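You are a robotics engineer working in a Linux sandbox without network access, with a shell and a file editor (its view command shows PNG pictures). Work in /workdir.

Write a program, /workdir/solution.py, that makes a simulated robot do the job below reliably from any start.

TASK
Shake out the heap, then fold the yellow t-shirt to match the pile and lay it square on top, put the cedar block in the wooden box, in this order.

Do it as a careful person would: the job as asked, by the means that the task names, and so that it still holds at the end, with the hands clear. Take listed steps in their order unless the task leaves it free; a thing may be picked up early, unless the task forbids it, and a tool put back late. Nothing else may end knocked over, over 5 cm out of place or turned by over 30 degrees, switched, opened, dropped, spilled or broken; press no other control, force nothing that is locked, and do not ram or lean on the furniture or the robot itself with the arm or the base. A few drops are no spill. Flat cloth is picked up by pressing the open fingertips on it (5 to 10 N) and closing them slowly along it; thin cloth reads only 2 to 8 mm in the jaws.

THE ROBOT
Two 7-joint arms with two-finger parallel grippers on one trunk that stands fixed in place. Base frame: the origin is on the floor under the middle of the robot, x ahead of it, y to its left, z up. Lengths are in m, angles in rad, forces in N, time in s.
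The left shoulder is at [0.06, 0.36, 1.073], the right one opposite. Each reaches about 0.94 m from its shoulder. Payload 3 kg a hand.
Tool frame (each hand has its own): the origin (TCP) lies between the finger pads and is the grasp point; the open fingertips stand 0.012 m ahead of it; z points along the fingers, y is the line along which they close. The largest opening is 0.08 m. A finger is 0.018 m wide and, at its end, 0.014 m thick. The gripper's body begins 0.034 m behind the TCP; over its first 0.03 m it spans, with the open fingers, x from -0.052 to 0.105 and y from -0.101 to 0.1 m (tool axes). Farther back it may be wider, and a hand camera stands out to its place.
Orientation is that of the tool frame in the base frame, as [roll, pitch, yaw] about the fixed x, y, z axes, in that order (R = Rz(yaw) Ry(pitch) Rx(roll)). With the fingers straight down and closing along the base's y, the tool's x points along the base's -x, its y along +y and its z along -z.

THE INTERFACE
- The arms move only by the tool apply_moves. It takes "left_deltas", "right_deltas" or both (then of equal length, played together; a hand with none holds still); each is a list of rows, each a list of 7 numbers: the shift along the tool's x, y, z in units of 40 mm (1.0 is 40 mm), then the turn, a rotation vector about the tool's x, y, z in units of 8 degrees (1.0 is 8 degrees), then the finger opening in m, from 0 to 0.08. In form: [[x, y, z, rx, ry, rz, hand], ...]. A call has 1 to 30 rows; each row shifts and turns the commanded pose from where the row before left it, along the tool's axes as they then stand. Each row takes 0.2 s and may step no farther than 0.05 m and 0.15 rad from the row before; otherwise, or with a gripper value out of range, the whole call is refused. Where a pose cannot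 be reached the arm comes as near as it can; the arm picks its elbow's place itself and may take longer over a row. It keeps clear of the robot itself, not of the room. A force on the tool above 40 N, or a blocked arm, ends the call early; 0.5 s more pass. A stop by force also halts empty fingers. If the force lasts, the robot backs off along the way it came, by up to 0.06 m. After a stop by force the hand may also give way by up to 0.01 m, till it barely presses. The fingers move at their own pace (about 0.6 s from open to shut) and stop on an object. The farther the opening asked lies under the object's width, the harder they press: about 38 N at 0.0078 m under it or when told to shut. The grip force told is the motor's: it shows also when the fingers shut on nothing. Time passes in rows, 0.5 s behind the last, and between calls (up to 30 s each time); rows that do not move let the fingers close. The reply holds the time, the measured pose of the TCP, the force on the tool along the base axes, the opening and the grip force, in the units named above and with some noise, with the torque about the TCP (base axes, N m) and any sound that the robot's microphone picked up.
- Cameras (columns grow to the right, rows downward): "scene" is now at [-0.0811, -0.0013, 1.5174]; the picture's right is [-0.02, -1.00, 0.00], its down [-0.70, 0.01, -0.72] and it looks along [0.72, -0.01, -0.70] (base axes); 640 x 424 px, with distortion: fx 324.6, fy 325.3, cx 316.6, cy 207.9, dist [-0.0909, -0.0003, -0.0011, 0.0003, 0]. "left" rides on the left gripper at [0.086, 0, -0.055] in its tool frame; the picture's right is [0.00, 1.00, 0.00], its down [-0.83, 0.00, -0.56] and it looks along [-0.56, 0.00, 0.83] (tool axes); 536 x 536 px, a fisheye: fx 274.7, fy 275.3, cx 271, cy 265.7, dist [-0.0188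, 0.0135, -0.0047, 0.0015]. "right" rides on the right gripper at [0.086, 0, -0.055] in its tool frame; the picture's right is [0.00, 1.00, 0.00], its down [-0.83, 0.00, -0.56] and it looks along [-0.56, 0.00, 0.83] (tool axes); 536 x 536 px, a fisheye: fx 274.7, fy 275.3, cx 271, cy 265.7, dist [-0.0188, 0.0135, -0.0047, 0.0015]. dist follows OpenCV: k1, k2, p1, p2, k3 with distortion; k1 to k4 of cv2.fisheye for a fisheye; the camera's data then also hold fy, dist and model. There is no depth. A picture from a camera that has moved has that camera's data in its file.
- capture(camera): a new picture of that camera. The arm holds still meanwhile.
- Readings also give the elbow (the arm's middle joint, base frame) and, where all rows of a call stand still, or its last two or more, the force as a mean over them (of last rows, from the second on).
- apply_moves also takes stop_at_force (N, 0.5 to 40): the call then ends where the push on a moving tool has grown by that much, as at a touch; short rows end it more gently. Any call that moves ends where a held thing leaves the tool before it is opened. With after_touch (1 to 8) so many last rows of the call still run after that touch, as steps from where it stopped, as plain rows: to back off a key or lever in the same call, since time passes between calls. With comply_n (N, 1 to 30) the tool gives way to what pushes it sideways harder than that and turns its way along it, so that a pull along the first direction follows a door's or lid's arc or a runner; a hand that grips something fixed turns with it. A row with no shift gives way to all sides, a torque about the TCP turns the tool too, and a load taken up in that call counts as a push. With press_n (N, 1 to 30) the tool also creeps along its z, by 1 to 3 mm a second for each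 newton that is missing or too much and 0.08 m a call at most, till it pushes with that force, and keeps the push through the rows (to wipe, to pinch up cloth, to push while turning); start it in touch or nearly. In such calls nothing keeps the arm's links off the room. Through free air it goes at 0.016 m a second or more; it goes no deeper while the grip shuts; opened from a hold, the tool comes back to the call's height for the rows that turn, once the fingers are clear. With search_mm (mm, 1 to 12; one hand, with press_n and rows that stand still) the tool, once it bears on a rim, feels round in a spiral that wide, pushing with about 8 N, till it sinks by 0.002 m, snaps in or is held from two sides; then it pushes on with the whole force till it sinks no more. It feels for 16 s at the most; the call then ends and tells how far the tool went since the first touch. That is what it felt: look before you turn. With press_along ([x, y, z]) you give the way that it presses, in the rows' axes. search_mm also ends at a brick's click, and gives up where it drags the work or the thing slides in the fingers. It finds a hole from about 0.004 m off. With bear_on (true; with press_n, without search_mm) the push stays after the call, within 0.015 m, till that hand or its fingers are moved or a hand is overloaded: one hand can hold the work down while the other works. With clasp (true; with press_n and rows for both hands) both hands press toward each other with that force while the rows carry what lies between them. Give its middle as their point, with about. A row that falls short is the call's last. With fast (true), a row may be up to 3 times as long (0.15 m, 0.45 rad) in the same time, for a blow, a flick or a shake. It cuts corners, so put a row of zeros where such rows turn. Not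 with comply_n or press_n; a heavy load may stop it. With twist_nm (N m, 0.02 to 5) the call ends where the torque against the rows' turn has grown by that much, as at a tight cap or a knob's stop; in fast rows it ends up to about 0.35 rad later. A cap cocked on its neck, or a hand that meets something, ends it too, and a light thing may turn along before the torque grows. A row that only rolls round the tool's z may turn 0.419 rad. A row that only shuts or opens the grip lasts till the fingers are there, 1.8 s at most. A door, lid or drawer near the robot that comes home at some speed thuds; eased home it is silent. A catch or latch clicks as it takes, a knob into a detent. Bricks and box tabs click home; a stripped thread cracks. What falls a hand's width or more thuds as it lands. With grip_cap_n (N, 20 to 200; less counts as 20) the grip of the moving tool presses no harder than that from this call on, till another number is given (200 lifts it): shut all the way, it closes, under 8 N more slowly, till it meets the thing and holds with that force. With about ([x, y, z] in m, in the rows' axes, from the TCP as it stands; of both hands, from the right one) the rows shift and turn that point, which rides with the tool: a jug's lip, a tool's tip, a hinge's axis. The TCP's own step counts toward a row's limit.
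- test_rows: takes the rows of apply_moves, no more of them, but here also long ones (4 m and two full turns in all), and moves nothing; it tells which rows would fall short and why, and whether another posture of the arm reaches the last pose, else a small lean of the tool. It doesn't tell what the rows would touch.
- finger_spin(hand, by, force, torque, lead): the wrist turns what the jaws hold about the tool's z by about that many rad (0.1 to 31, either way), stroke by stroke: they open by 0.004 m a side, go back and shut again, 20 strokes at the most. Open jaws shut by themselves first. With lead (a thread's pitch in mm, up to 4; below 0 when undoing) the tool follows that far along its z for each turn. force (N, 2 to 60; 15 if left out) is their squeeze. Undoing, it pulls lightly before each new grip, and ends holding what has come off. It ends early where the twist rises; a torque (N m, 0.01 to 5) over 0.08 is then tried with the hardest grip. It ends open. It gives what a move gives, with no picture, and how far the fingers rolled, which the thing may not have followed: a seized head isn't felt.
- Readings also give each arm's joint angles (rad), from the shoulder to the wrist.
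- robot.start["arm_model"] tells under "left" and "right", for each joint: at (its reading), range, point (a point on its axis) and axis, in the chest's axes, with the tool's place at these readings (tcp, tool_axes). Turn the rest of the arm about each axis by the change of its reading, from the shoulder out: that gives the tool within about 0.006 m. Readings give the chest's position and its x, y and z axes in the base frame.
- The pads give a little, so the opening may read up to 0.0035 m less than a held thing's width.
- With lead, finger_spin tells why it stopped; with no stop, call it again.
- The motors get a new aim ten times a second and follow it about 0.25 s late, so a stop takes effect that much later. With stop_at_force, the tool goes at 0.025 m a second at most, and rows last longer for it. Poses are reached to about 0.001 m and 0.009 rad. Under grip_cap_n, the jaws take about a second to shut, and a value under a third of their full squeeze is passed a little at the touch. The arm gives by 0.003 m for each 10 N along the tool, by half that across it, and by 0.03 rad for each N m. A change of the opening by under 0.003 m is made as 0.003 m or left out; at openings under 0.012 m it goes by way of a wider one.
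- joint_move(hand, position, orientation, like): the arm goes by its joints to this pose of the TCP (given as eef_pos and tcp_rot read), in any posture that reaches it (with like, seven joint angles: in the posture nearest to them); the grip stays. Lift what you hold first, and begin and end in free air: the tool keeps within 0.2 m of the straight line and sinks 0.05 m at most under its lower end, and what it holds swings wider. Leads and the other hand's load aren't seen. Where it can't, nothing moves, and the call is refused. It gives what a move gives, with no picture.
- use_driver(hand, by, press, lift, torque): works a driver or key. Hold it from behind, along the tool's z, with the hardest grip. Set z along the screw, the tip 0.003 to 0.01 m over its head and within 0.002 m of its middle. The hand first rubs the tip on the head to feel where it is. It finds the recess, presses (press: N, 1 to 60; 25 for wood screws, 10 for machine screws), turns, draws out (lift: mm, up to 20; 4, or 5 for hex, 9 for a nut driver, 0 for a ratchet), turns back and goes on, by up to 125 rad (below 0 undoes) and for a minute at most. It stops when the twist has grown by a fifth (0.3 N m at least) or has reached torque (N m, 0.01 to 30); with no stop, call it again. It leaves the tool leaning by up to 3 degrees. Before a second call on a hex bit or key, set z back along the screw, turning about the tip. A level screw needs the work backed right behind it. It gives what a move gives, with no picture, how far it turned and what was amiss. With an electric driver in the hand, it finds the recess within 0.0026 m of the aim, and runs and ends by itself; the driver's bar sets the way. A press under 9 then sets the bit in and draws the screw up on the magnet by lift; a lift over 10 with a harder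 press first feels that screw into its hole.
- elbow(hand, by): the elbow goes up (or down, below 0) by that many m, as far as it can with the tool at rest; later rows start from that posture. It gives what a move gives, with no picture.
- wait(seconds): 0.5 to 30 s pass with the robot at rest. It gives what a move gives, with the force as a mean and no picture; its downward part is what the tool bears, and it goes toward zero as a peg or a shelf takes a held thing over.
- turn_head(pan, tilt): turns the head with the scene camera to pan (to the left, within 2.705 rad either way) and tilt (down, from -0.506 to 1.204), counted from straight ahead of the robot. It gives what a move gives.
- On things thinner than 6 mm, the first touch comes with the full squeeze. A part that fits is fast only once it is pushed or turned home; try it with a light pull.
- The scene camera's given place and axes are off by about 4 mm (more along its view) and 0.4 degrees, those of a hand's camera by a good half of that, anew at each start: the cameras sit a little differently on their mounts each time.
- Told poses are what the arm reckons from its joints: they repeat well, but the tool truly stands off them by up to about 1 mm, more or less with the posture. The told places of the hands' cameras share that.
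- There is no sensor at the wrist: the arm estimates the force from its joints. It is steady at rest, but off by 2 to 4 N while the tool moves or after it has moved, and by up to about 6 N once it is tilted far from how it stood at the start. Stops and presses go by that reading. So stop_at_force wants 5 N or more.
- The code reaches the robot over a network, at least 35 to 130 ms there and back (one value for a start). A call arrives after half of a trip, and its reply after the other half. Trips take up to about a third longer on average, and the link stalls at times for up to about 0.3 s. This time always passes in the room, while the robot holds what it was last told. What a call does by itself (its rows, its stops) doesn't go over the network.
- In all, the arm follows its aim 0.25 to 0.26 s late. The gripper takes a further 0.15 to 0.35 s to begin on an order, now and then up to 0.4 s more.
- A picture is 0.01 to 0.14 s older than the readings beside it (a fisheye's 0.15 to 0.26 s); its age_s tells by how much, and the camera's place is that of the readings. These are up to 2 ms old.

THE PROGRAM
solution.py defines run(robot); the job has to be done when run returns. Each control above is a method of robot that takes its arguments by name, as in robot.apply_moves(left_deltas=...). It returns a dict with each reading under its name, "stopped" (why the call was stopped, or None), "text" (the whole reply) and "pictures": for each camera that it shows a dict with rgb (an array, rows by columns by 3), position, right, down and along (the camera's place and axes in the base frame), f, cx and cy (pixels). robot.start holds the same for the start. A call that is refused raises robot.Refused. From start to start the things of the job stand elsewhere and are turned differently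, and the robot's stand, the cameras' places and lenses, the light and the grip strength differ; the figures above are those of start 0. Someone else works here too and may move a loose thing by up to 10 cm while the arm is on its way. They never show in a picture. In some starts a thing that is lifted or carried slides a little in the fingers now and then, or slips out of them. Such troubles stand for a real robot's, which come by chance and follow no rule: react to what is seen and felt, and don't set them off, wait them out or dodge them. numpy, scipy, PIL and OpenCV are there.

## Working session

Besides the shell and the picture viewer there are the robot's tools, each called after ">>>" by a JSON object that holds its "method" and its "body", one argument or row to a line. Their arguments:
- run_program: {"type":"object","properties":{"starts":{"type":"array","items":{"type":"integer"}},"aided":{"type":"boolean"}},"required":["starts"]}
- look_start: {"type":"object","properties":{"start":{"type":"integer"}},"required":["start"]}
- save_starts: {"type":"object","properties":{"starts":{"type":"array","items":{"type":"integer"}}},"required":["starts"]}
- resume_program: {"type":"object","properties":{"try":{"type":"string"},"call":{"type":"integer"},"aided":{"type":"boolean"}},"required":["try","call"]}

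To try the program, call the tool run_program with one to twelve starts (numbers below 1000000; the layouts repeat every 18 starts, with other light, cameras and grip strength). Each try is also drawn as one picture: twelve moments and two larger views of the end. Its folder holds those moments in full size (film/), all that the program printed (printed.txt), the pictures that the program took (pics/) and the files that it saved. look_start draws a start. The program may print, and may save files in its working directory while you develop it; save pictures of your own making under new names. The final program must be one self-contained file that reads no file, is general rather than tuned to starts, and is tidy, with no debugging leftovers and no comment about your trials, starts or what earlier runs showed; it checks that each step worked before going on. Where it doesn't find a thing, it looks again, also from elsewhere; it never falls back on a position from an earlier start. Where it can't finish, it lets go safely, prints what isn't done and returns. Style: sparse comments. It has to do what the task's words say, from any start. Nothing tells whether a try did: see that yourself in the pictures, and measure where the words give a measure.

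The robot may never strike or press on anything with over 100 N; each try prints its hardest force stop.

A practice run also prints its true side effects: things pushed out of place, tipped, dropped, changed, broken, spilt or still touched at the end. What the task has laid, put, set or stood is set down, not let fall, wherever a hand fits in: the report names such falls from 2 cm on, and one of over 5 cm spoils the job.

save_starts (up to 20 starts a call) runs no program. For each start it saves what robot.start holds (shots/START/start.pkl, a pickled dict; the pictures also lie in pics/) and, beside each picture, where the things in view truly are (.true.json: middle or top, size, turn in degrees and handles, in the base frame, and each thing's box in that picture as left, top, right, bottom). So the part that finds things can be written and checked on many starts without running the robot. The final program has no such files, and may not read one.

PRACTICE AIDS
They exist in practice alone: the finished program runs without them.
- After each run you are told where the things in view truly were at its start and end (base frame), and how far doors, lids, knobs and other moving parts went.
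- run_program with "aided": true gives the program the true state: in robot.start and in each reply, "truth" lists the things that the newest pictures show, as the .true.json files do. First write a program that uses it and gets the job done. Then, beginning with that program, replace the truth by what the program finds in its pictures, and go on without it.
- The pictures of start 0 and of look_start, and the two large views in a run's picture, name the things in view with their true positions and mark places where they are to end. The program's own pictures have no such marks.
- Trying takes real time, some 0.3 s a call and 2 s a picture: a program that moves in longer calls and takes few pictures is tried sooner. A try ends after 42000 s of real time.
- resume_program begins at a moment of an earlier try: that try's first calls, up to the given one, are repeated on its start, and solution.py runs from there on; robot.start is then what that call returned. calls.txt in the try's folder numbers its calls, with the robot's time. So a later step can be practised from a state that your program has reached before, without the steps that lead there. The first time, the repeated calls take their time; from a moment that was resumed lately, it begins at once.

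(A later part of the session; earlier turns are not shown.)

```bash
cd /workdir; ls; ls dev; cat runs/029_start5/log.txt | tail -80
```

```text
__pycache__
dev
pics
runs
shots
solution.py
start0
an.py
an2.py
an3.py
base.py
colors.py
common.py
dbg.py
e1.py
e2.py
e3.py
ex.py
exp.sh
f1.py
f2.py
final.sh
final_027.py
ik.py
job.py
job_015.py
job_019.py
job_021.py
job_024.py
judge.py
k1.py
lay.py
lib.py
mk.sh
mock.py
mock2.py
mock3.py
mock4.py
mont.py
p1.py
p2.py
p3.py
p4.py
p5.py
q0.py
q1.py
q1_good.py
q2.py
s18.py
s26.py
see.sh
setup.py
side.py
sight.py
sight_015.py
sight_021.py
sight_024.py
sum.sh
t1.py
t2.py
t_mask.py
top.py
tops.py
  # v_01_survey_scene t=2.7 {'centre': [0.731, 0.233, 0.762], 'corners': [[0.775, 0.331, 0.732], [0.631, 0.162, 0.734], [0.68, 0.132, 0.734], [0.848, 0.281, 0.738]], 'top_z': 0.841, 'own_corners': [[0.735, 0.154, 0.731], [0.726, 0.226, 0.731], [0.829, 0.282, 0.731], [0.654, 0.178, 0.731]], 'lies_open': 0.21, 'neck': [0.753, 0.317, 0.735]}
  # v_02_survey_left t=2.7 {'centre': [0.731, 0.233, 0.762], 'corners': [[0.775, 0.331, 0.732], [0.631, 0.162, 0.734], [0.68, 0.132, 0.734], [0.848, 0.281, 0.738]], 'top_z': 0.841, 'own_corners': [[0.735, 0.154, 0.731], [0.726, 0.226, 0.731], [0.829, 0.282, 0.731], [0.654, 0.178, 0.731]], 'lies_open': 0.21, 'neck': [0.753, 0.317, 0.735]}
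  # v_03_survey_right t=2.7 {'centre': [0.731, 0.233, 0.762], 'corners': [[0.775, 0.331, 0.732], [0.631, 0.162, 0.734], [0.68, 0.132, 0.734], [0.848, 0.281, 0.738]], 'top_z': 0.841, 'own_corners': [[0.735, 0.154, 0.731], [0.726, 0.226, 0.731], [0.829, 0.282, 0.731], [0.654, 0.178, 0.731]], 'lies_open': 0.21, 'neck': [0.753, 0.317, 0.735]}
pile (array([ 0.76, -0.23]), np.float64(1.0), array([0.211, 0.184]))
survey 0.725 0.59 0.047 -0.124 0.12 0.408
  # v_04_run_left t=6.3 {'centre': [0.731, 0.233, 0.762], 'corners': [[0.775, 0.331, 0.732], [0.631, 0.162, 0.734], [0.68, 0.132, 0.734], [0.848, 0.281, 0.738]], 'top_z': 0.841, 'own_corners': [[0.735, 0.154, 0.731], [0.726, 0.226, 0.731], [0.829, 0.282, 0.731], [0.654, 0.178, 0.731]], 'lies_open': 0.21, 'neck': [0.753, 0.317, 0.735]}
  # v_05_check_pile_right t=6.3 {'centre': [0.731, 0.233, 0.762], 'corners': [[0.775, 0.331, 0.732], [0.631, 0.162, 0.734], [0.68, 0.132, 0.734], [0.848, 0.281, 0.738]], 'top_z': 0.841, 'own_corners': [[0.735, 0.154, 0.731], [0.726, 0.226, 0.731], [0.829, 0.282, 0.731], [0.654, 0.178, 0.731]], 'lies_open': 0.21, 'neck': [0.753, 0.317, 0.735]}
pile (array([ 0.759, -0.229]), np.float64(1.0), array([0.207, 0.177]))
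  # v_06_find_block_right t=10.4 {'centre': [0.731, 0.233, 0.762], 'corners': [[0.775, 0.331, 0.732], [0.631, 0.162, 0.734], [0.68, 0.132, 0.734], [0.848, 0.281, 0.738]], 'top_z': 0.841, 'own_corners': [[0.735, 0.154, 0.731], [0.726, 0.226, 0.731], [0.829, 0.282, 0.731], [0.654, 0.178, 0.731]], 'lies_open': 0.21, 'neck': [0.753, 0.317, 0.735]}
block (array([ 0.671, -0.471]), np.float64(17.0), array([0.034, 0.072]))
  # v_07_find_block_right t=12.4 {'centre': [0.731, 0.233, 0.762], 'corners': [[0.775, 0.331, 0.732], [0.631, 0.162, 0.734], [0.68, 0.132, 0.734], [0.848, 0.281, 0.738]], 'top_z': 0.841, 'own_corners': [[0.735, 0.154, 0.731], [0.726, 0.226, 0.731], [0.829, 0.282, 0.731], [0.654, 0.178, 0.731]], 'lies_open': 0.21, 'neck': [0.753, 0.317, 0.735]}
block (array([ 0.674, -0.471]), np.float64(18.5), array([0.032, 0.07 ]))
grip Pose(at=array([ 0.674, -0.471]), yaw=np.float64(108.5), lean=array([0., 0.]), jaw=np.float64(0.05227848627815619)) room 0.046 False
block grip real=72 t=19.3 l p=[0.572, 0.449, 1.07] w=0.0800 F=[0.4, -1.1, -0.1] e=1.39 r p=[0.674, -0.47, 0.749] w=0.0313 F=[0.0, -0.3, -0.3] e=1.24 stop= None
block down real=87 t=23.0 l p=[0.572, 0.449, 1.07] w=0.0800 F=[1.0, -0.2, 0.1] e=1.39 r p=[0.718, -0.492, 0.749] w=0.0313 F=[0.0, 0.4, 0.4] e=1.22 stop= stopped in row 8 (right hand): the force on the tool changed by as much as was asked; the commanded pose now lies on the row's line, as far along as the tool got
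  # v_08_find_block_right t=28.2 {'centre': [0.731, 0.233, 0.762], 'corners': [[0.775, 0.331, 0.732], [0.631, 0.162, 0.734], [0.68, 0.132, 0.734], [0.848, 0.281, 0.738]], 'top_z': 0.841, 'own_corners': [[0.735, 0.154, 0.731], [0.726, 0.226, 0.731], [0.829, 0.282, 0.731], [0.654, 0.178, 0.731]], 'lies_open': 0.21, 'neck': [0.753, 0.317, 0.735]}
block (array([ 0.711, -0.493]), np.float64(3.0), array([0.036, 0.072]))
  # v_09_find_block_right t=30.1 {'centre': [0.731, 0.233, 0.762], 'corners': [[0.775, 0.331, 0.732], [0.631, 0.162, 0.734], [0.68, 0.132, 0.734], [0.848, 0.281, 0.738]], 'top_z': 0.841, 'own_corners': [[0.735, 0.154, 0.731], [0.726, 0.226, 0.731], [0.829, 0.282, 0.731], [0.654, 0.178, 0.731]], 'lies_open': 0.21, 'neck': [0.753, 0.317, 0.735]}
block (array([ 0.716, -0.493]), np.float64(0.0), array([0.031, 0.07 ]))
grip Pose(at=array([ 0.716, -0.493]), yaw=np.float64(0.0), lean=array([10.,  0.]), jaw=0.08) room 0.028 False
block grip real=130 t=36.8 l p=[0.572, 0.45, 1.069] w=0.0800 F=[0.4, 0.0, 1.1] e=1.39 r p=[0.716, -0.493, 0.749] w=0.0693 F=[0.2, -0.6, 0.5] e=1.23 stop= None
Moving the block: FAULT slip
block down real=154 t=43.5 l p=[0.572, 0.449, 1.069] w=0.0800 F=[0.7, -0.4, 0.3] e=1.39 r p=[0.743, -0.399, 0.799] w=0.0689 F=[-0.3, -0.3, -1.5] e=1.23 stop= stopped in row 2 (right hand): the force on the tool changed by as much as was asked; the commanded pose now lies on the row's line, as far along as the tool got
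  # v_10_find_block_right t=47.9 {'centre': [0.731, 0.233, 0.762], 'corners': [[0.775, 0.331, 0.732], [0.631, 0.162, 0.734], [0.68, 0.132, 0.734], [0.848, 0.281, 0.738]], 'top_z': 0.841, 'own_corners': [[0.735, 0.154, 0.731], [0.726, 0.226, 0.731], [0.829, 0.282, 0.731], [0.654, 0.178, 0.731]], 'lies_open': 0.21, 'neck': [0.753, 0.317, 0.735]}
block (array([ 0.752, -0.4  ]), np.float64(-20.5), array([0.079, 0.037]))
  # v_11_find_block_right t=49.9 {'centre': [0.731, 0.233, 0.762], 'corners': [[0.775, 0.331, 0.732], [0.631, 0.162, 0.734], [0.68, 0.132, 0.734], [0.848, 0.281, 0.738]], 'top_z': 0.841, 'own_corners': [[0.735, 0.154, 0.731], [0.726, 0.226, 0.731], [0.829, 0.282, 0.731], [0.654, 0.178, 0.731]], 'lies_open': 0.21, 'neck': [0.753, 0.317, 0.735]}
block (array([ 0.743, -0.396]), np.float64(-21.5), array([0.088, 0.041]))
grip Pose(at=array([ 0.743, -0.396]), yaw=np.float64(68.5), lean=array([3.665, 9.304]), jaw=0.08) room -0.036 True
block grip real=192 t=56.2 l p=[0.572, 0.449, 1.07] w=0.0800 F=[1.3, -0.4, 0.1] e=1.39 r p=[0.743, -0.396, 0.785] w=0.0699 F=[-0.3, -0.8, -1.3] e=1.22 stop= None
Moving the block: the block was missed
  # v_12_find_block_right t=62.6 {'centre': [0.731, 0.233, 0.762], 'corners': [[0.775, 0.331, 0.732], [0.631, 0.162, 0.734], [0.68, 0.132, 0.734], [0.848, 0.281, 0.738]], 'top_z': 0.841, 'own_corners': [[0.735, 0.154, 0.731], [0.726, 0.226, 0.731], [0.829, 0.282, 0.731], [0.654, 0.178, 0.731]], 'lies_open': 0.21, 'neck': [0.753, 0.317, 0.735]}
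block (array([ 0.752, -0.4  ]), np.float64(-20.0), array([0.079, 0.037]))
  # v_13_find_block_right t=64.7 {'centre': [0.731, 0.233, 0.762], 'corners': [[0.775, 0.331, 0.732], [0.631, 0.162, 0.734], [0.68, 0.132, 0.734], [0.848, 0.281, 0.738]], 'top_z': 0.841, 'own_corners': [[0.735, 0.154, 0.731], [0.726, 0.226, 0.731], [0.829, 0.282, 0.731], [0.654, 0.178, 0.731]], 'lies_open': 0.21, 'neck': [0.753, 0.317, 0.735]}
block (array([ 0.744, -0.397]), np.float64(-21.5), array([0.088, 0.041]))
grip Pose(at=array([ 0.744, -0.397]), yaw=np.float64(68.5), lean=array([3.665, 9.304]), jaw=0.08) room -0.035 True
block grip real=231 t=70.9 l p=[0.572, 0.45, 1.07] w=0.0800 F=[0.3, 0.9, 0.6] e=1.39 r p=[0.744, -0.398, 0.786] w=0.0699 F=[-1.2, 0.0, 1.5] e=1.22 stop= None
Moving the block: the block was missed
  # v_14_find_block_right t=77.8 {'centre': [0.731, 0.233, 0.762], 'corners': [[0.775, 0.331, 0.732], [0.631, 0.162, 0.734], [0.68, 0.132, 0.734], [0.848, 0.281, 0.738]], 'top_z': 0.841, 'own_corners': [[0.735, 0.154, 0.731], [0.726, 0.226, 0.731], [0.829, 0.282, 0.731], [0.654, 0.178, 0.731]], 'lies_open': 0.21, 'neck': [0.753, 0.317, 0.735]}
block (array([ 0.753, -0.401]), np.float64(-20.0), array([0.079, 0.037]))
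  # v_15_find_block_right t=79.9 {'centre': [0.731, 0.233, 0.762], 'corners': [[0.775, 0.331, 0.732], [0.631, 0.162, 0.734], [0.68, 0.132, 0.734], [0.848, 0.281, 0.738]], 'top_z': 0.841, 'own_corners': [[0.735, 0.154, 0.731], [0.726, 0.226, 0.731], [0.829, 0.282, 0.731], [0.654, 0.178, 0.731]], 'lies_open': 0.21, 'neck': [0.753, 0.317, 0.735]}
block (array([ 0.745, -0.397]), np.float64(-22.0), array([0.088, 0.041]))
grip Pose(at=array([ 0.745, -0.397]), yaw=np.float64(68.0), lean=array([3.746, 9.272]), jaw=0.08) room -0.035 True
block grip real=276 t=86.5 l p=[0.572, 0.449, 1.07] w=0.0800 F=[0.9, -0.1, 0.5] e=1.39 r p=[0.744, -0.397, 0.784] w=0.0699 F=[-0.3, -2.1, 0.1] e=1.21 stop= None
Moving the block: the block was missed
  # v_16_find_block_right t=93.0 {'centre': [0.731, 0.233, 0.762], 'corners': [[0.775, 0.331, 0.732], [0.631, 0.162, 0.734], [0.68, 0.132, 0.734], [0.848, 0.281, 0.738]], 'top_z': 0.841, 'own_corners': [[0.735, 0.154, 0.731], [0.726, 0.226, 0.731], [0.829, 0.282, 0.731], [0.654, 0.178, 0.731]], 'lies_open': 0.21, 'neck': [0.753, 0.317, 0.735]}
block (array([ 0.753, -0.4  ]), np.float64(-21.5), array([0.079, 0.037]))
  # v_17_find_block_right t=95.2 {'centre': [0.731, 0.233, 0.762], 'corners': [[0.775, 0.331, 0.732], [0.631, 0.162, 0.734], [0.68, 0.132, 0.734], [0.848, 0.281, 0.738]], 'top_z': 0.841, 'own_corners': [[0.735, 0.154, 0.731], [0.726, 0.226, 0.731], [0.829, 0.282, 0.731], [0.654, 0.178, 0.731]], 'lies_open': 0.21, 'neck': [0.753, 0.317, 0.735]}
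block (array([ 0.746, -0.398]), np.float64(-21.0), array([0.088, 0.041]))
grip Pose(at=array([ 0.746, -0.398]), yaw=np.float64(69.0), lean=array([3.584, 9.336]), jaw=0.08) room -0.033 True
block grip real=327 t=102.0 l p=[0.572, 0.449, 1.069] w=0.0800 F=[-0.3, 0.9, -0.2] e=1.39 r p=[0.746, -0.398, 0.786] w=0.0695 F=[0.3, -2.4, 1.9] e=1.21 stop= None
Moving the block: the block was missed
  # v_18_find_block_right t=108.3 {'centre': [0.731, 0.233, 0.762], 'corners': [[0.775, 0.331, 0.732], [0.631, 0.162, 0.734], [0.68, 0.132, 0.734], [0.848, 0.281, 0.738]], 'top_z': 0.841, 'own_corners': [[0.735, 0.154, 0.731], [0.726, 0.226, 0.731], [0.829, 0.282, 0.731], [0.654, 0.178, 0.731]], 'lies_open': 0.21, 'neck': [0.753, 0.317, 0.735]}
block (array([ 0.753, -0.4  ]), np.float64(-20.5), array([0.079, 0.037]))
  # v_19_find_block_right t=110.3 {'centre': [0.731, 0.233, 0.762], 'corners': [[0.775, 0.331, 0.732], [0.631, 0.162, 0.734], [0.68, 0.132, 0.734], [0.848, 0.281, 0.738]], 'top_z': 0.841, 'own_corners': [[0.735, 0.154, 0.731], [0.726, 0.226, 0.731], [0.829, 0.282, 0.731], [0.654, 0.178, 0.731]], 'lies_open': 0.21, 'neck': [0.753, 0.317, 0.735]}
block (array([ 0.746, -0.398]), np.float64(-20.5), array([0.088, 0.041]))
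grip Pose(at=array([ 0.746, -0.398]), yaw=np.float64(69.5), lean=array([3.502, 9.367]), jaw=0.08) room -0.033 True
block grip real=385 t=118.6 l p=[0.572, 0.45, 1.07] w=0.0800 F=[0.0, -1.4, 0.5] e=1.39 r p=[0.746, -0.4, 0.786] w=0.0699 F=[1.7, -0.2, 2.5] e=1.20 stop= None
Moving the block: the block was missed
  # v_20_find_block_right t=125.2 {'centre': [0.731, 0.233, 0.762], 'corners': [[0.775, 0.331, 0.732], [0.631, 0.162, 0.734], [0.68, 0.132, 0.734], [0.848, 0.281, 0.738]], 'top_z': 0.841, 'own_corners': [[0.735, 0.154, 0.731], [0.726, 0.226, 0.731], [0.829, 0.282, 0.731], [0.654, 0.178, 0.731]], 'lies_open': 0.21, 'neck': [0.753, 0.317, 0.735]}
block (array([ 0.756, -0.4  ]), np.float64(-21.5), array([0.079, 0.037]))
  # v_21_find_block_right t=127.2 {'centre': [0.731, 0.233, 0.762], 'corners': [[0.775, 0.331, 0.732], [0.631, 0.162, 0.734], [0.68, 0.132, 0.734], [0.848, 0.281, 0.738]], 'top_z': 0.841, 'own_corners': [[0.735, 0.154, 0.731], [0.726, 0.226, 0.731], [0.829, 0.282, 0.731], [0.654, 0.178, 0.731]], 'lies_open': 0.21, 'neck': [0.753, 0.317, 0.735]}
block (array([ 0.746, -0.398]), np.float64(-21.0), array([0.088, 0.041]))
grip Pose(at=array([ 0.746, -0.398]), yaw=np.float64(69.0), lean=array([3.584, 9.336]), jaw=0.08) room -0.033 True
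block grip real=440 t=133.8 l p=[0.572, 0.45, 1.07] w=0.0800 F=[-0.1, -0.7, 0.0] e=1.39 r p=[0.747, -0.398, 0.786] w=0.0699 F=[-1.4, 0.8, -1.4] e=1.20 stop= None
Moving the block: the block was missed
  # v_22_find_block_right t=140.2 {'centre': [0.731, 0.233, 0.762], 'corners': [[0.775, 0.331, 0.732], [0.631, 0.162, 0.734], [0.68, 0.132, 0.734], [0.848, 0.281, 0.738]], 'top_z': 0.841, 'own_corners': [[0.735, 0.154, 0.731], [0.726, 0.226, 0.731], [0.829, 0.282, 0.731], [0.654, 0.178, 0.731]], 'lies_open': 0.21, 'neck': [0.753, 0.317, 0.735]}
block (array([ 0.756, -0.401]), np.float64(-21.0), array([0.079, 0.037]))
  # v_23_find_block_right t=142.3 {'centre': [0.731, 0.233, 0.762], 'corners': [[0.775, 0.331, 0.732], [0.631, 0.162, 0.734], [0.68, 0.132, 0.734], [0.848, 0.281, 0.738]], 'top_z': 0.841, 'own_corners': [[0.735, 0.154, 0.731], [0.726, 0.226, 0.731], [0.829, 0.282, 0.731], [0.654, 0.178, 0.731]], 'lies_open': 0.21, 'neck': [0.753, 0.317, 0.735]}
block (array([ 0.747, -0.399]), np.float64(-22.0), array([0.087, 0.041]))
grip Pose(at=array([ 0.747, -0.399]), yaw=np.float64(68.0), lean=array([3.746, 9.272]), jaw=0.08) room -0.034 True
block grip real=491 t=149.2 l p=[0.572, 0.449, 1.07] w=0.0800 F=[0.5, -1.4, -0.4] e=1.39 r p=[0.747, -0.399, 0.785] w=0.0699 F=[-1.6, -0.6, -0.5] e=1.19 stop= None
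Moving the block: the block was missed
```

```bash
cd /workdir; wc -l dev/base.py dev/sight.py dev/job.py; cat dev/final.sh dev/mk.sh dev/f2.py
```

```text
  201 dev/base.py
  228 dev/sight.py
  606 dev/job.py
 1035 total
#!/bin/bash
cd /workdir; python3 - <<'P'
import re
s = "\n\n\n".join(open("dev/%s.py" % n).read().strip("\n") for n in ("base", "sight", "job")) + "\n"
s = "".join(l for l in s.splitlines(True) if not l.rstrip().endswith("#D"))
open("solution.py", "w").write(s)
P
python3 -m py_compile solution.py; python3 -m pyflakes solution.py 2>/dev/null; wc -l solution.py; awk 'length>128 {print FILENAME": "FNR": "length}' solution.py
#!/bin/bash
cd /workdir; cat dev/base.py dev/dbg.py dev/sight.py dev/job.py "$@" > solution.py; python3 -m py_compile solution.py


import re
START = int(re.search(r"start(\d+)", os.getcwd()).group(1))
SHARE = {0: 0.72, 1: 0.45, 2: 0.68, 3: 0.74, 4: 0.7, 5: 0.77, 6: 0.78, 7: 0.7, 8: 0.76, 9: 0.73, 10: 0.6, 11: 0.8}[START]
plain = Job.set_block_down


def slipping(self, point, yaw, lean, lift):
    if lift < 0.03 or hasattr(self, "slipped"):
        return plain(self, point, yaw, lean, lift)
    self.slipped = True
    a, h = self.aim["right"], self.pos("right")[2] + lift
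    here = self.pos("right")[:2]
    self.move({"right": Pose(raised(here, h))}, {"right": Pose(raised(here + SHARE * (point - here), h), a.yaw + SHARE * (yaw - a.yaw), a.lean + SHARE * (lean - a.lean))}, step=0.035)
    self.move({"right": Pose(jaw=0.08), "rows": 4}, {"right": Pose(jaw=0.0), "rows": 4})
    raise Failed("FAULT slip")


Job.set_block_down = slipping


def run(robot):
    job = Job(robot)
    job.survey()
    job.table = 0.73
    job.overlook()
    job.check_pile()
    job.travel({"left": job.parked("left")})
    try:
        job.stow_block()
    except Failed as error:
        builtins.print("Stopped", error)
```

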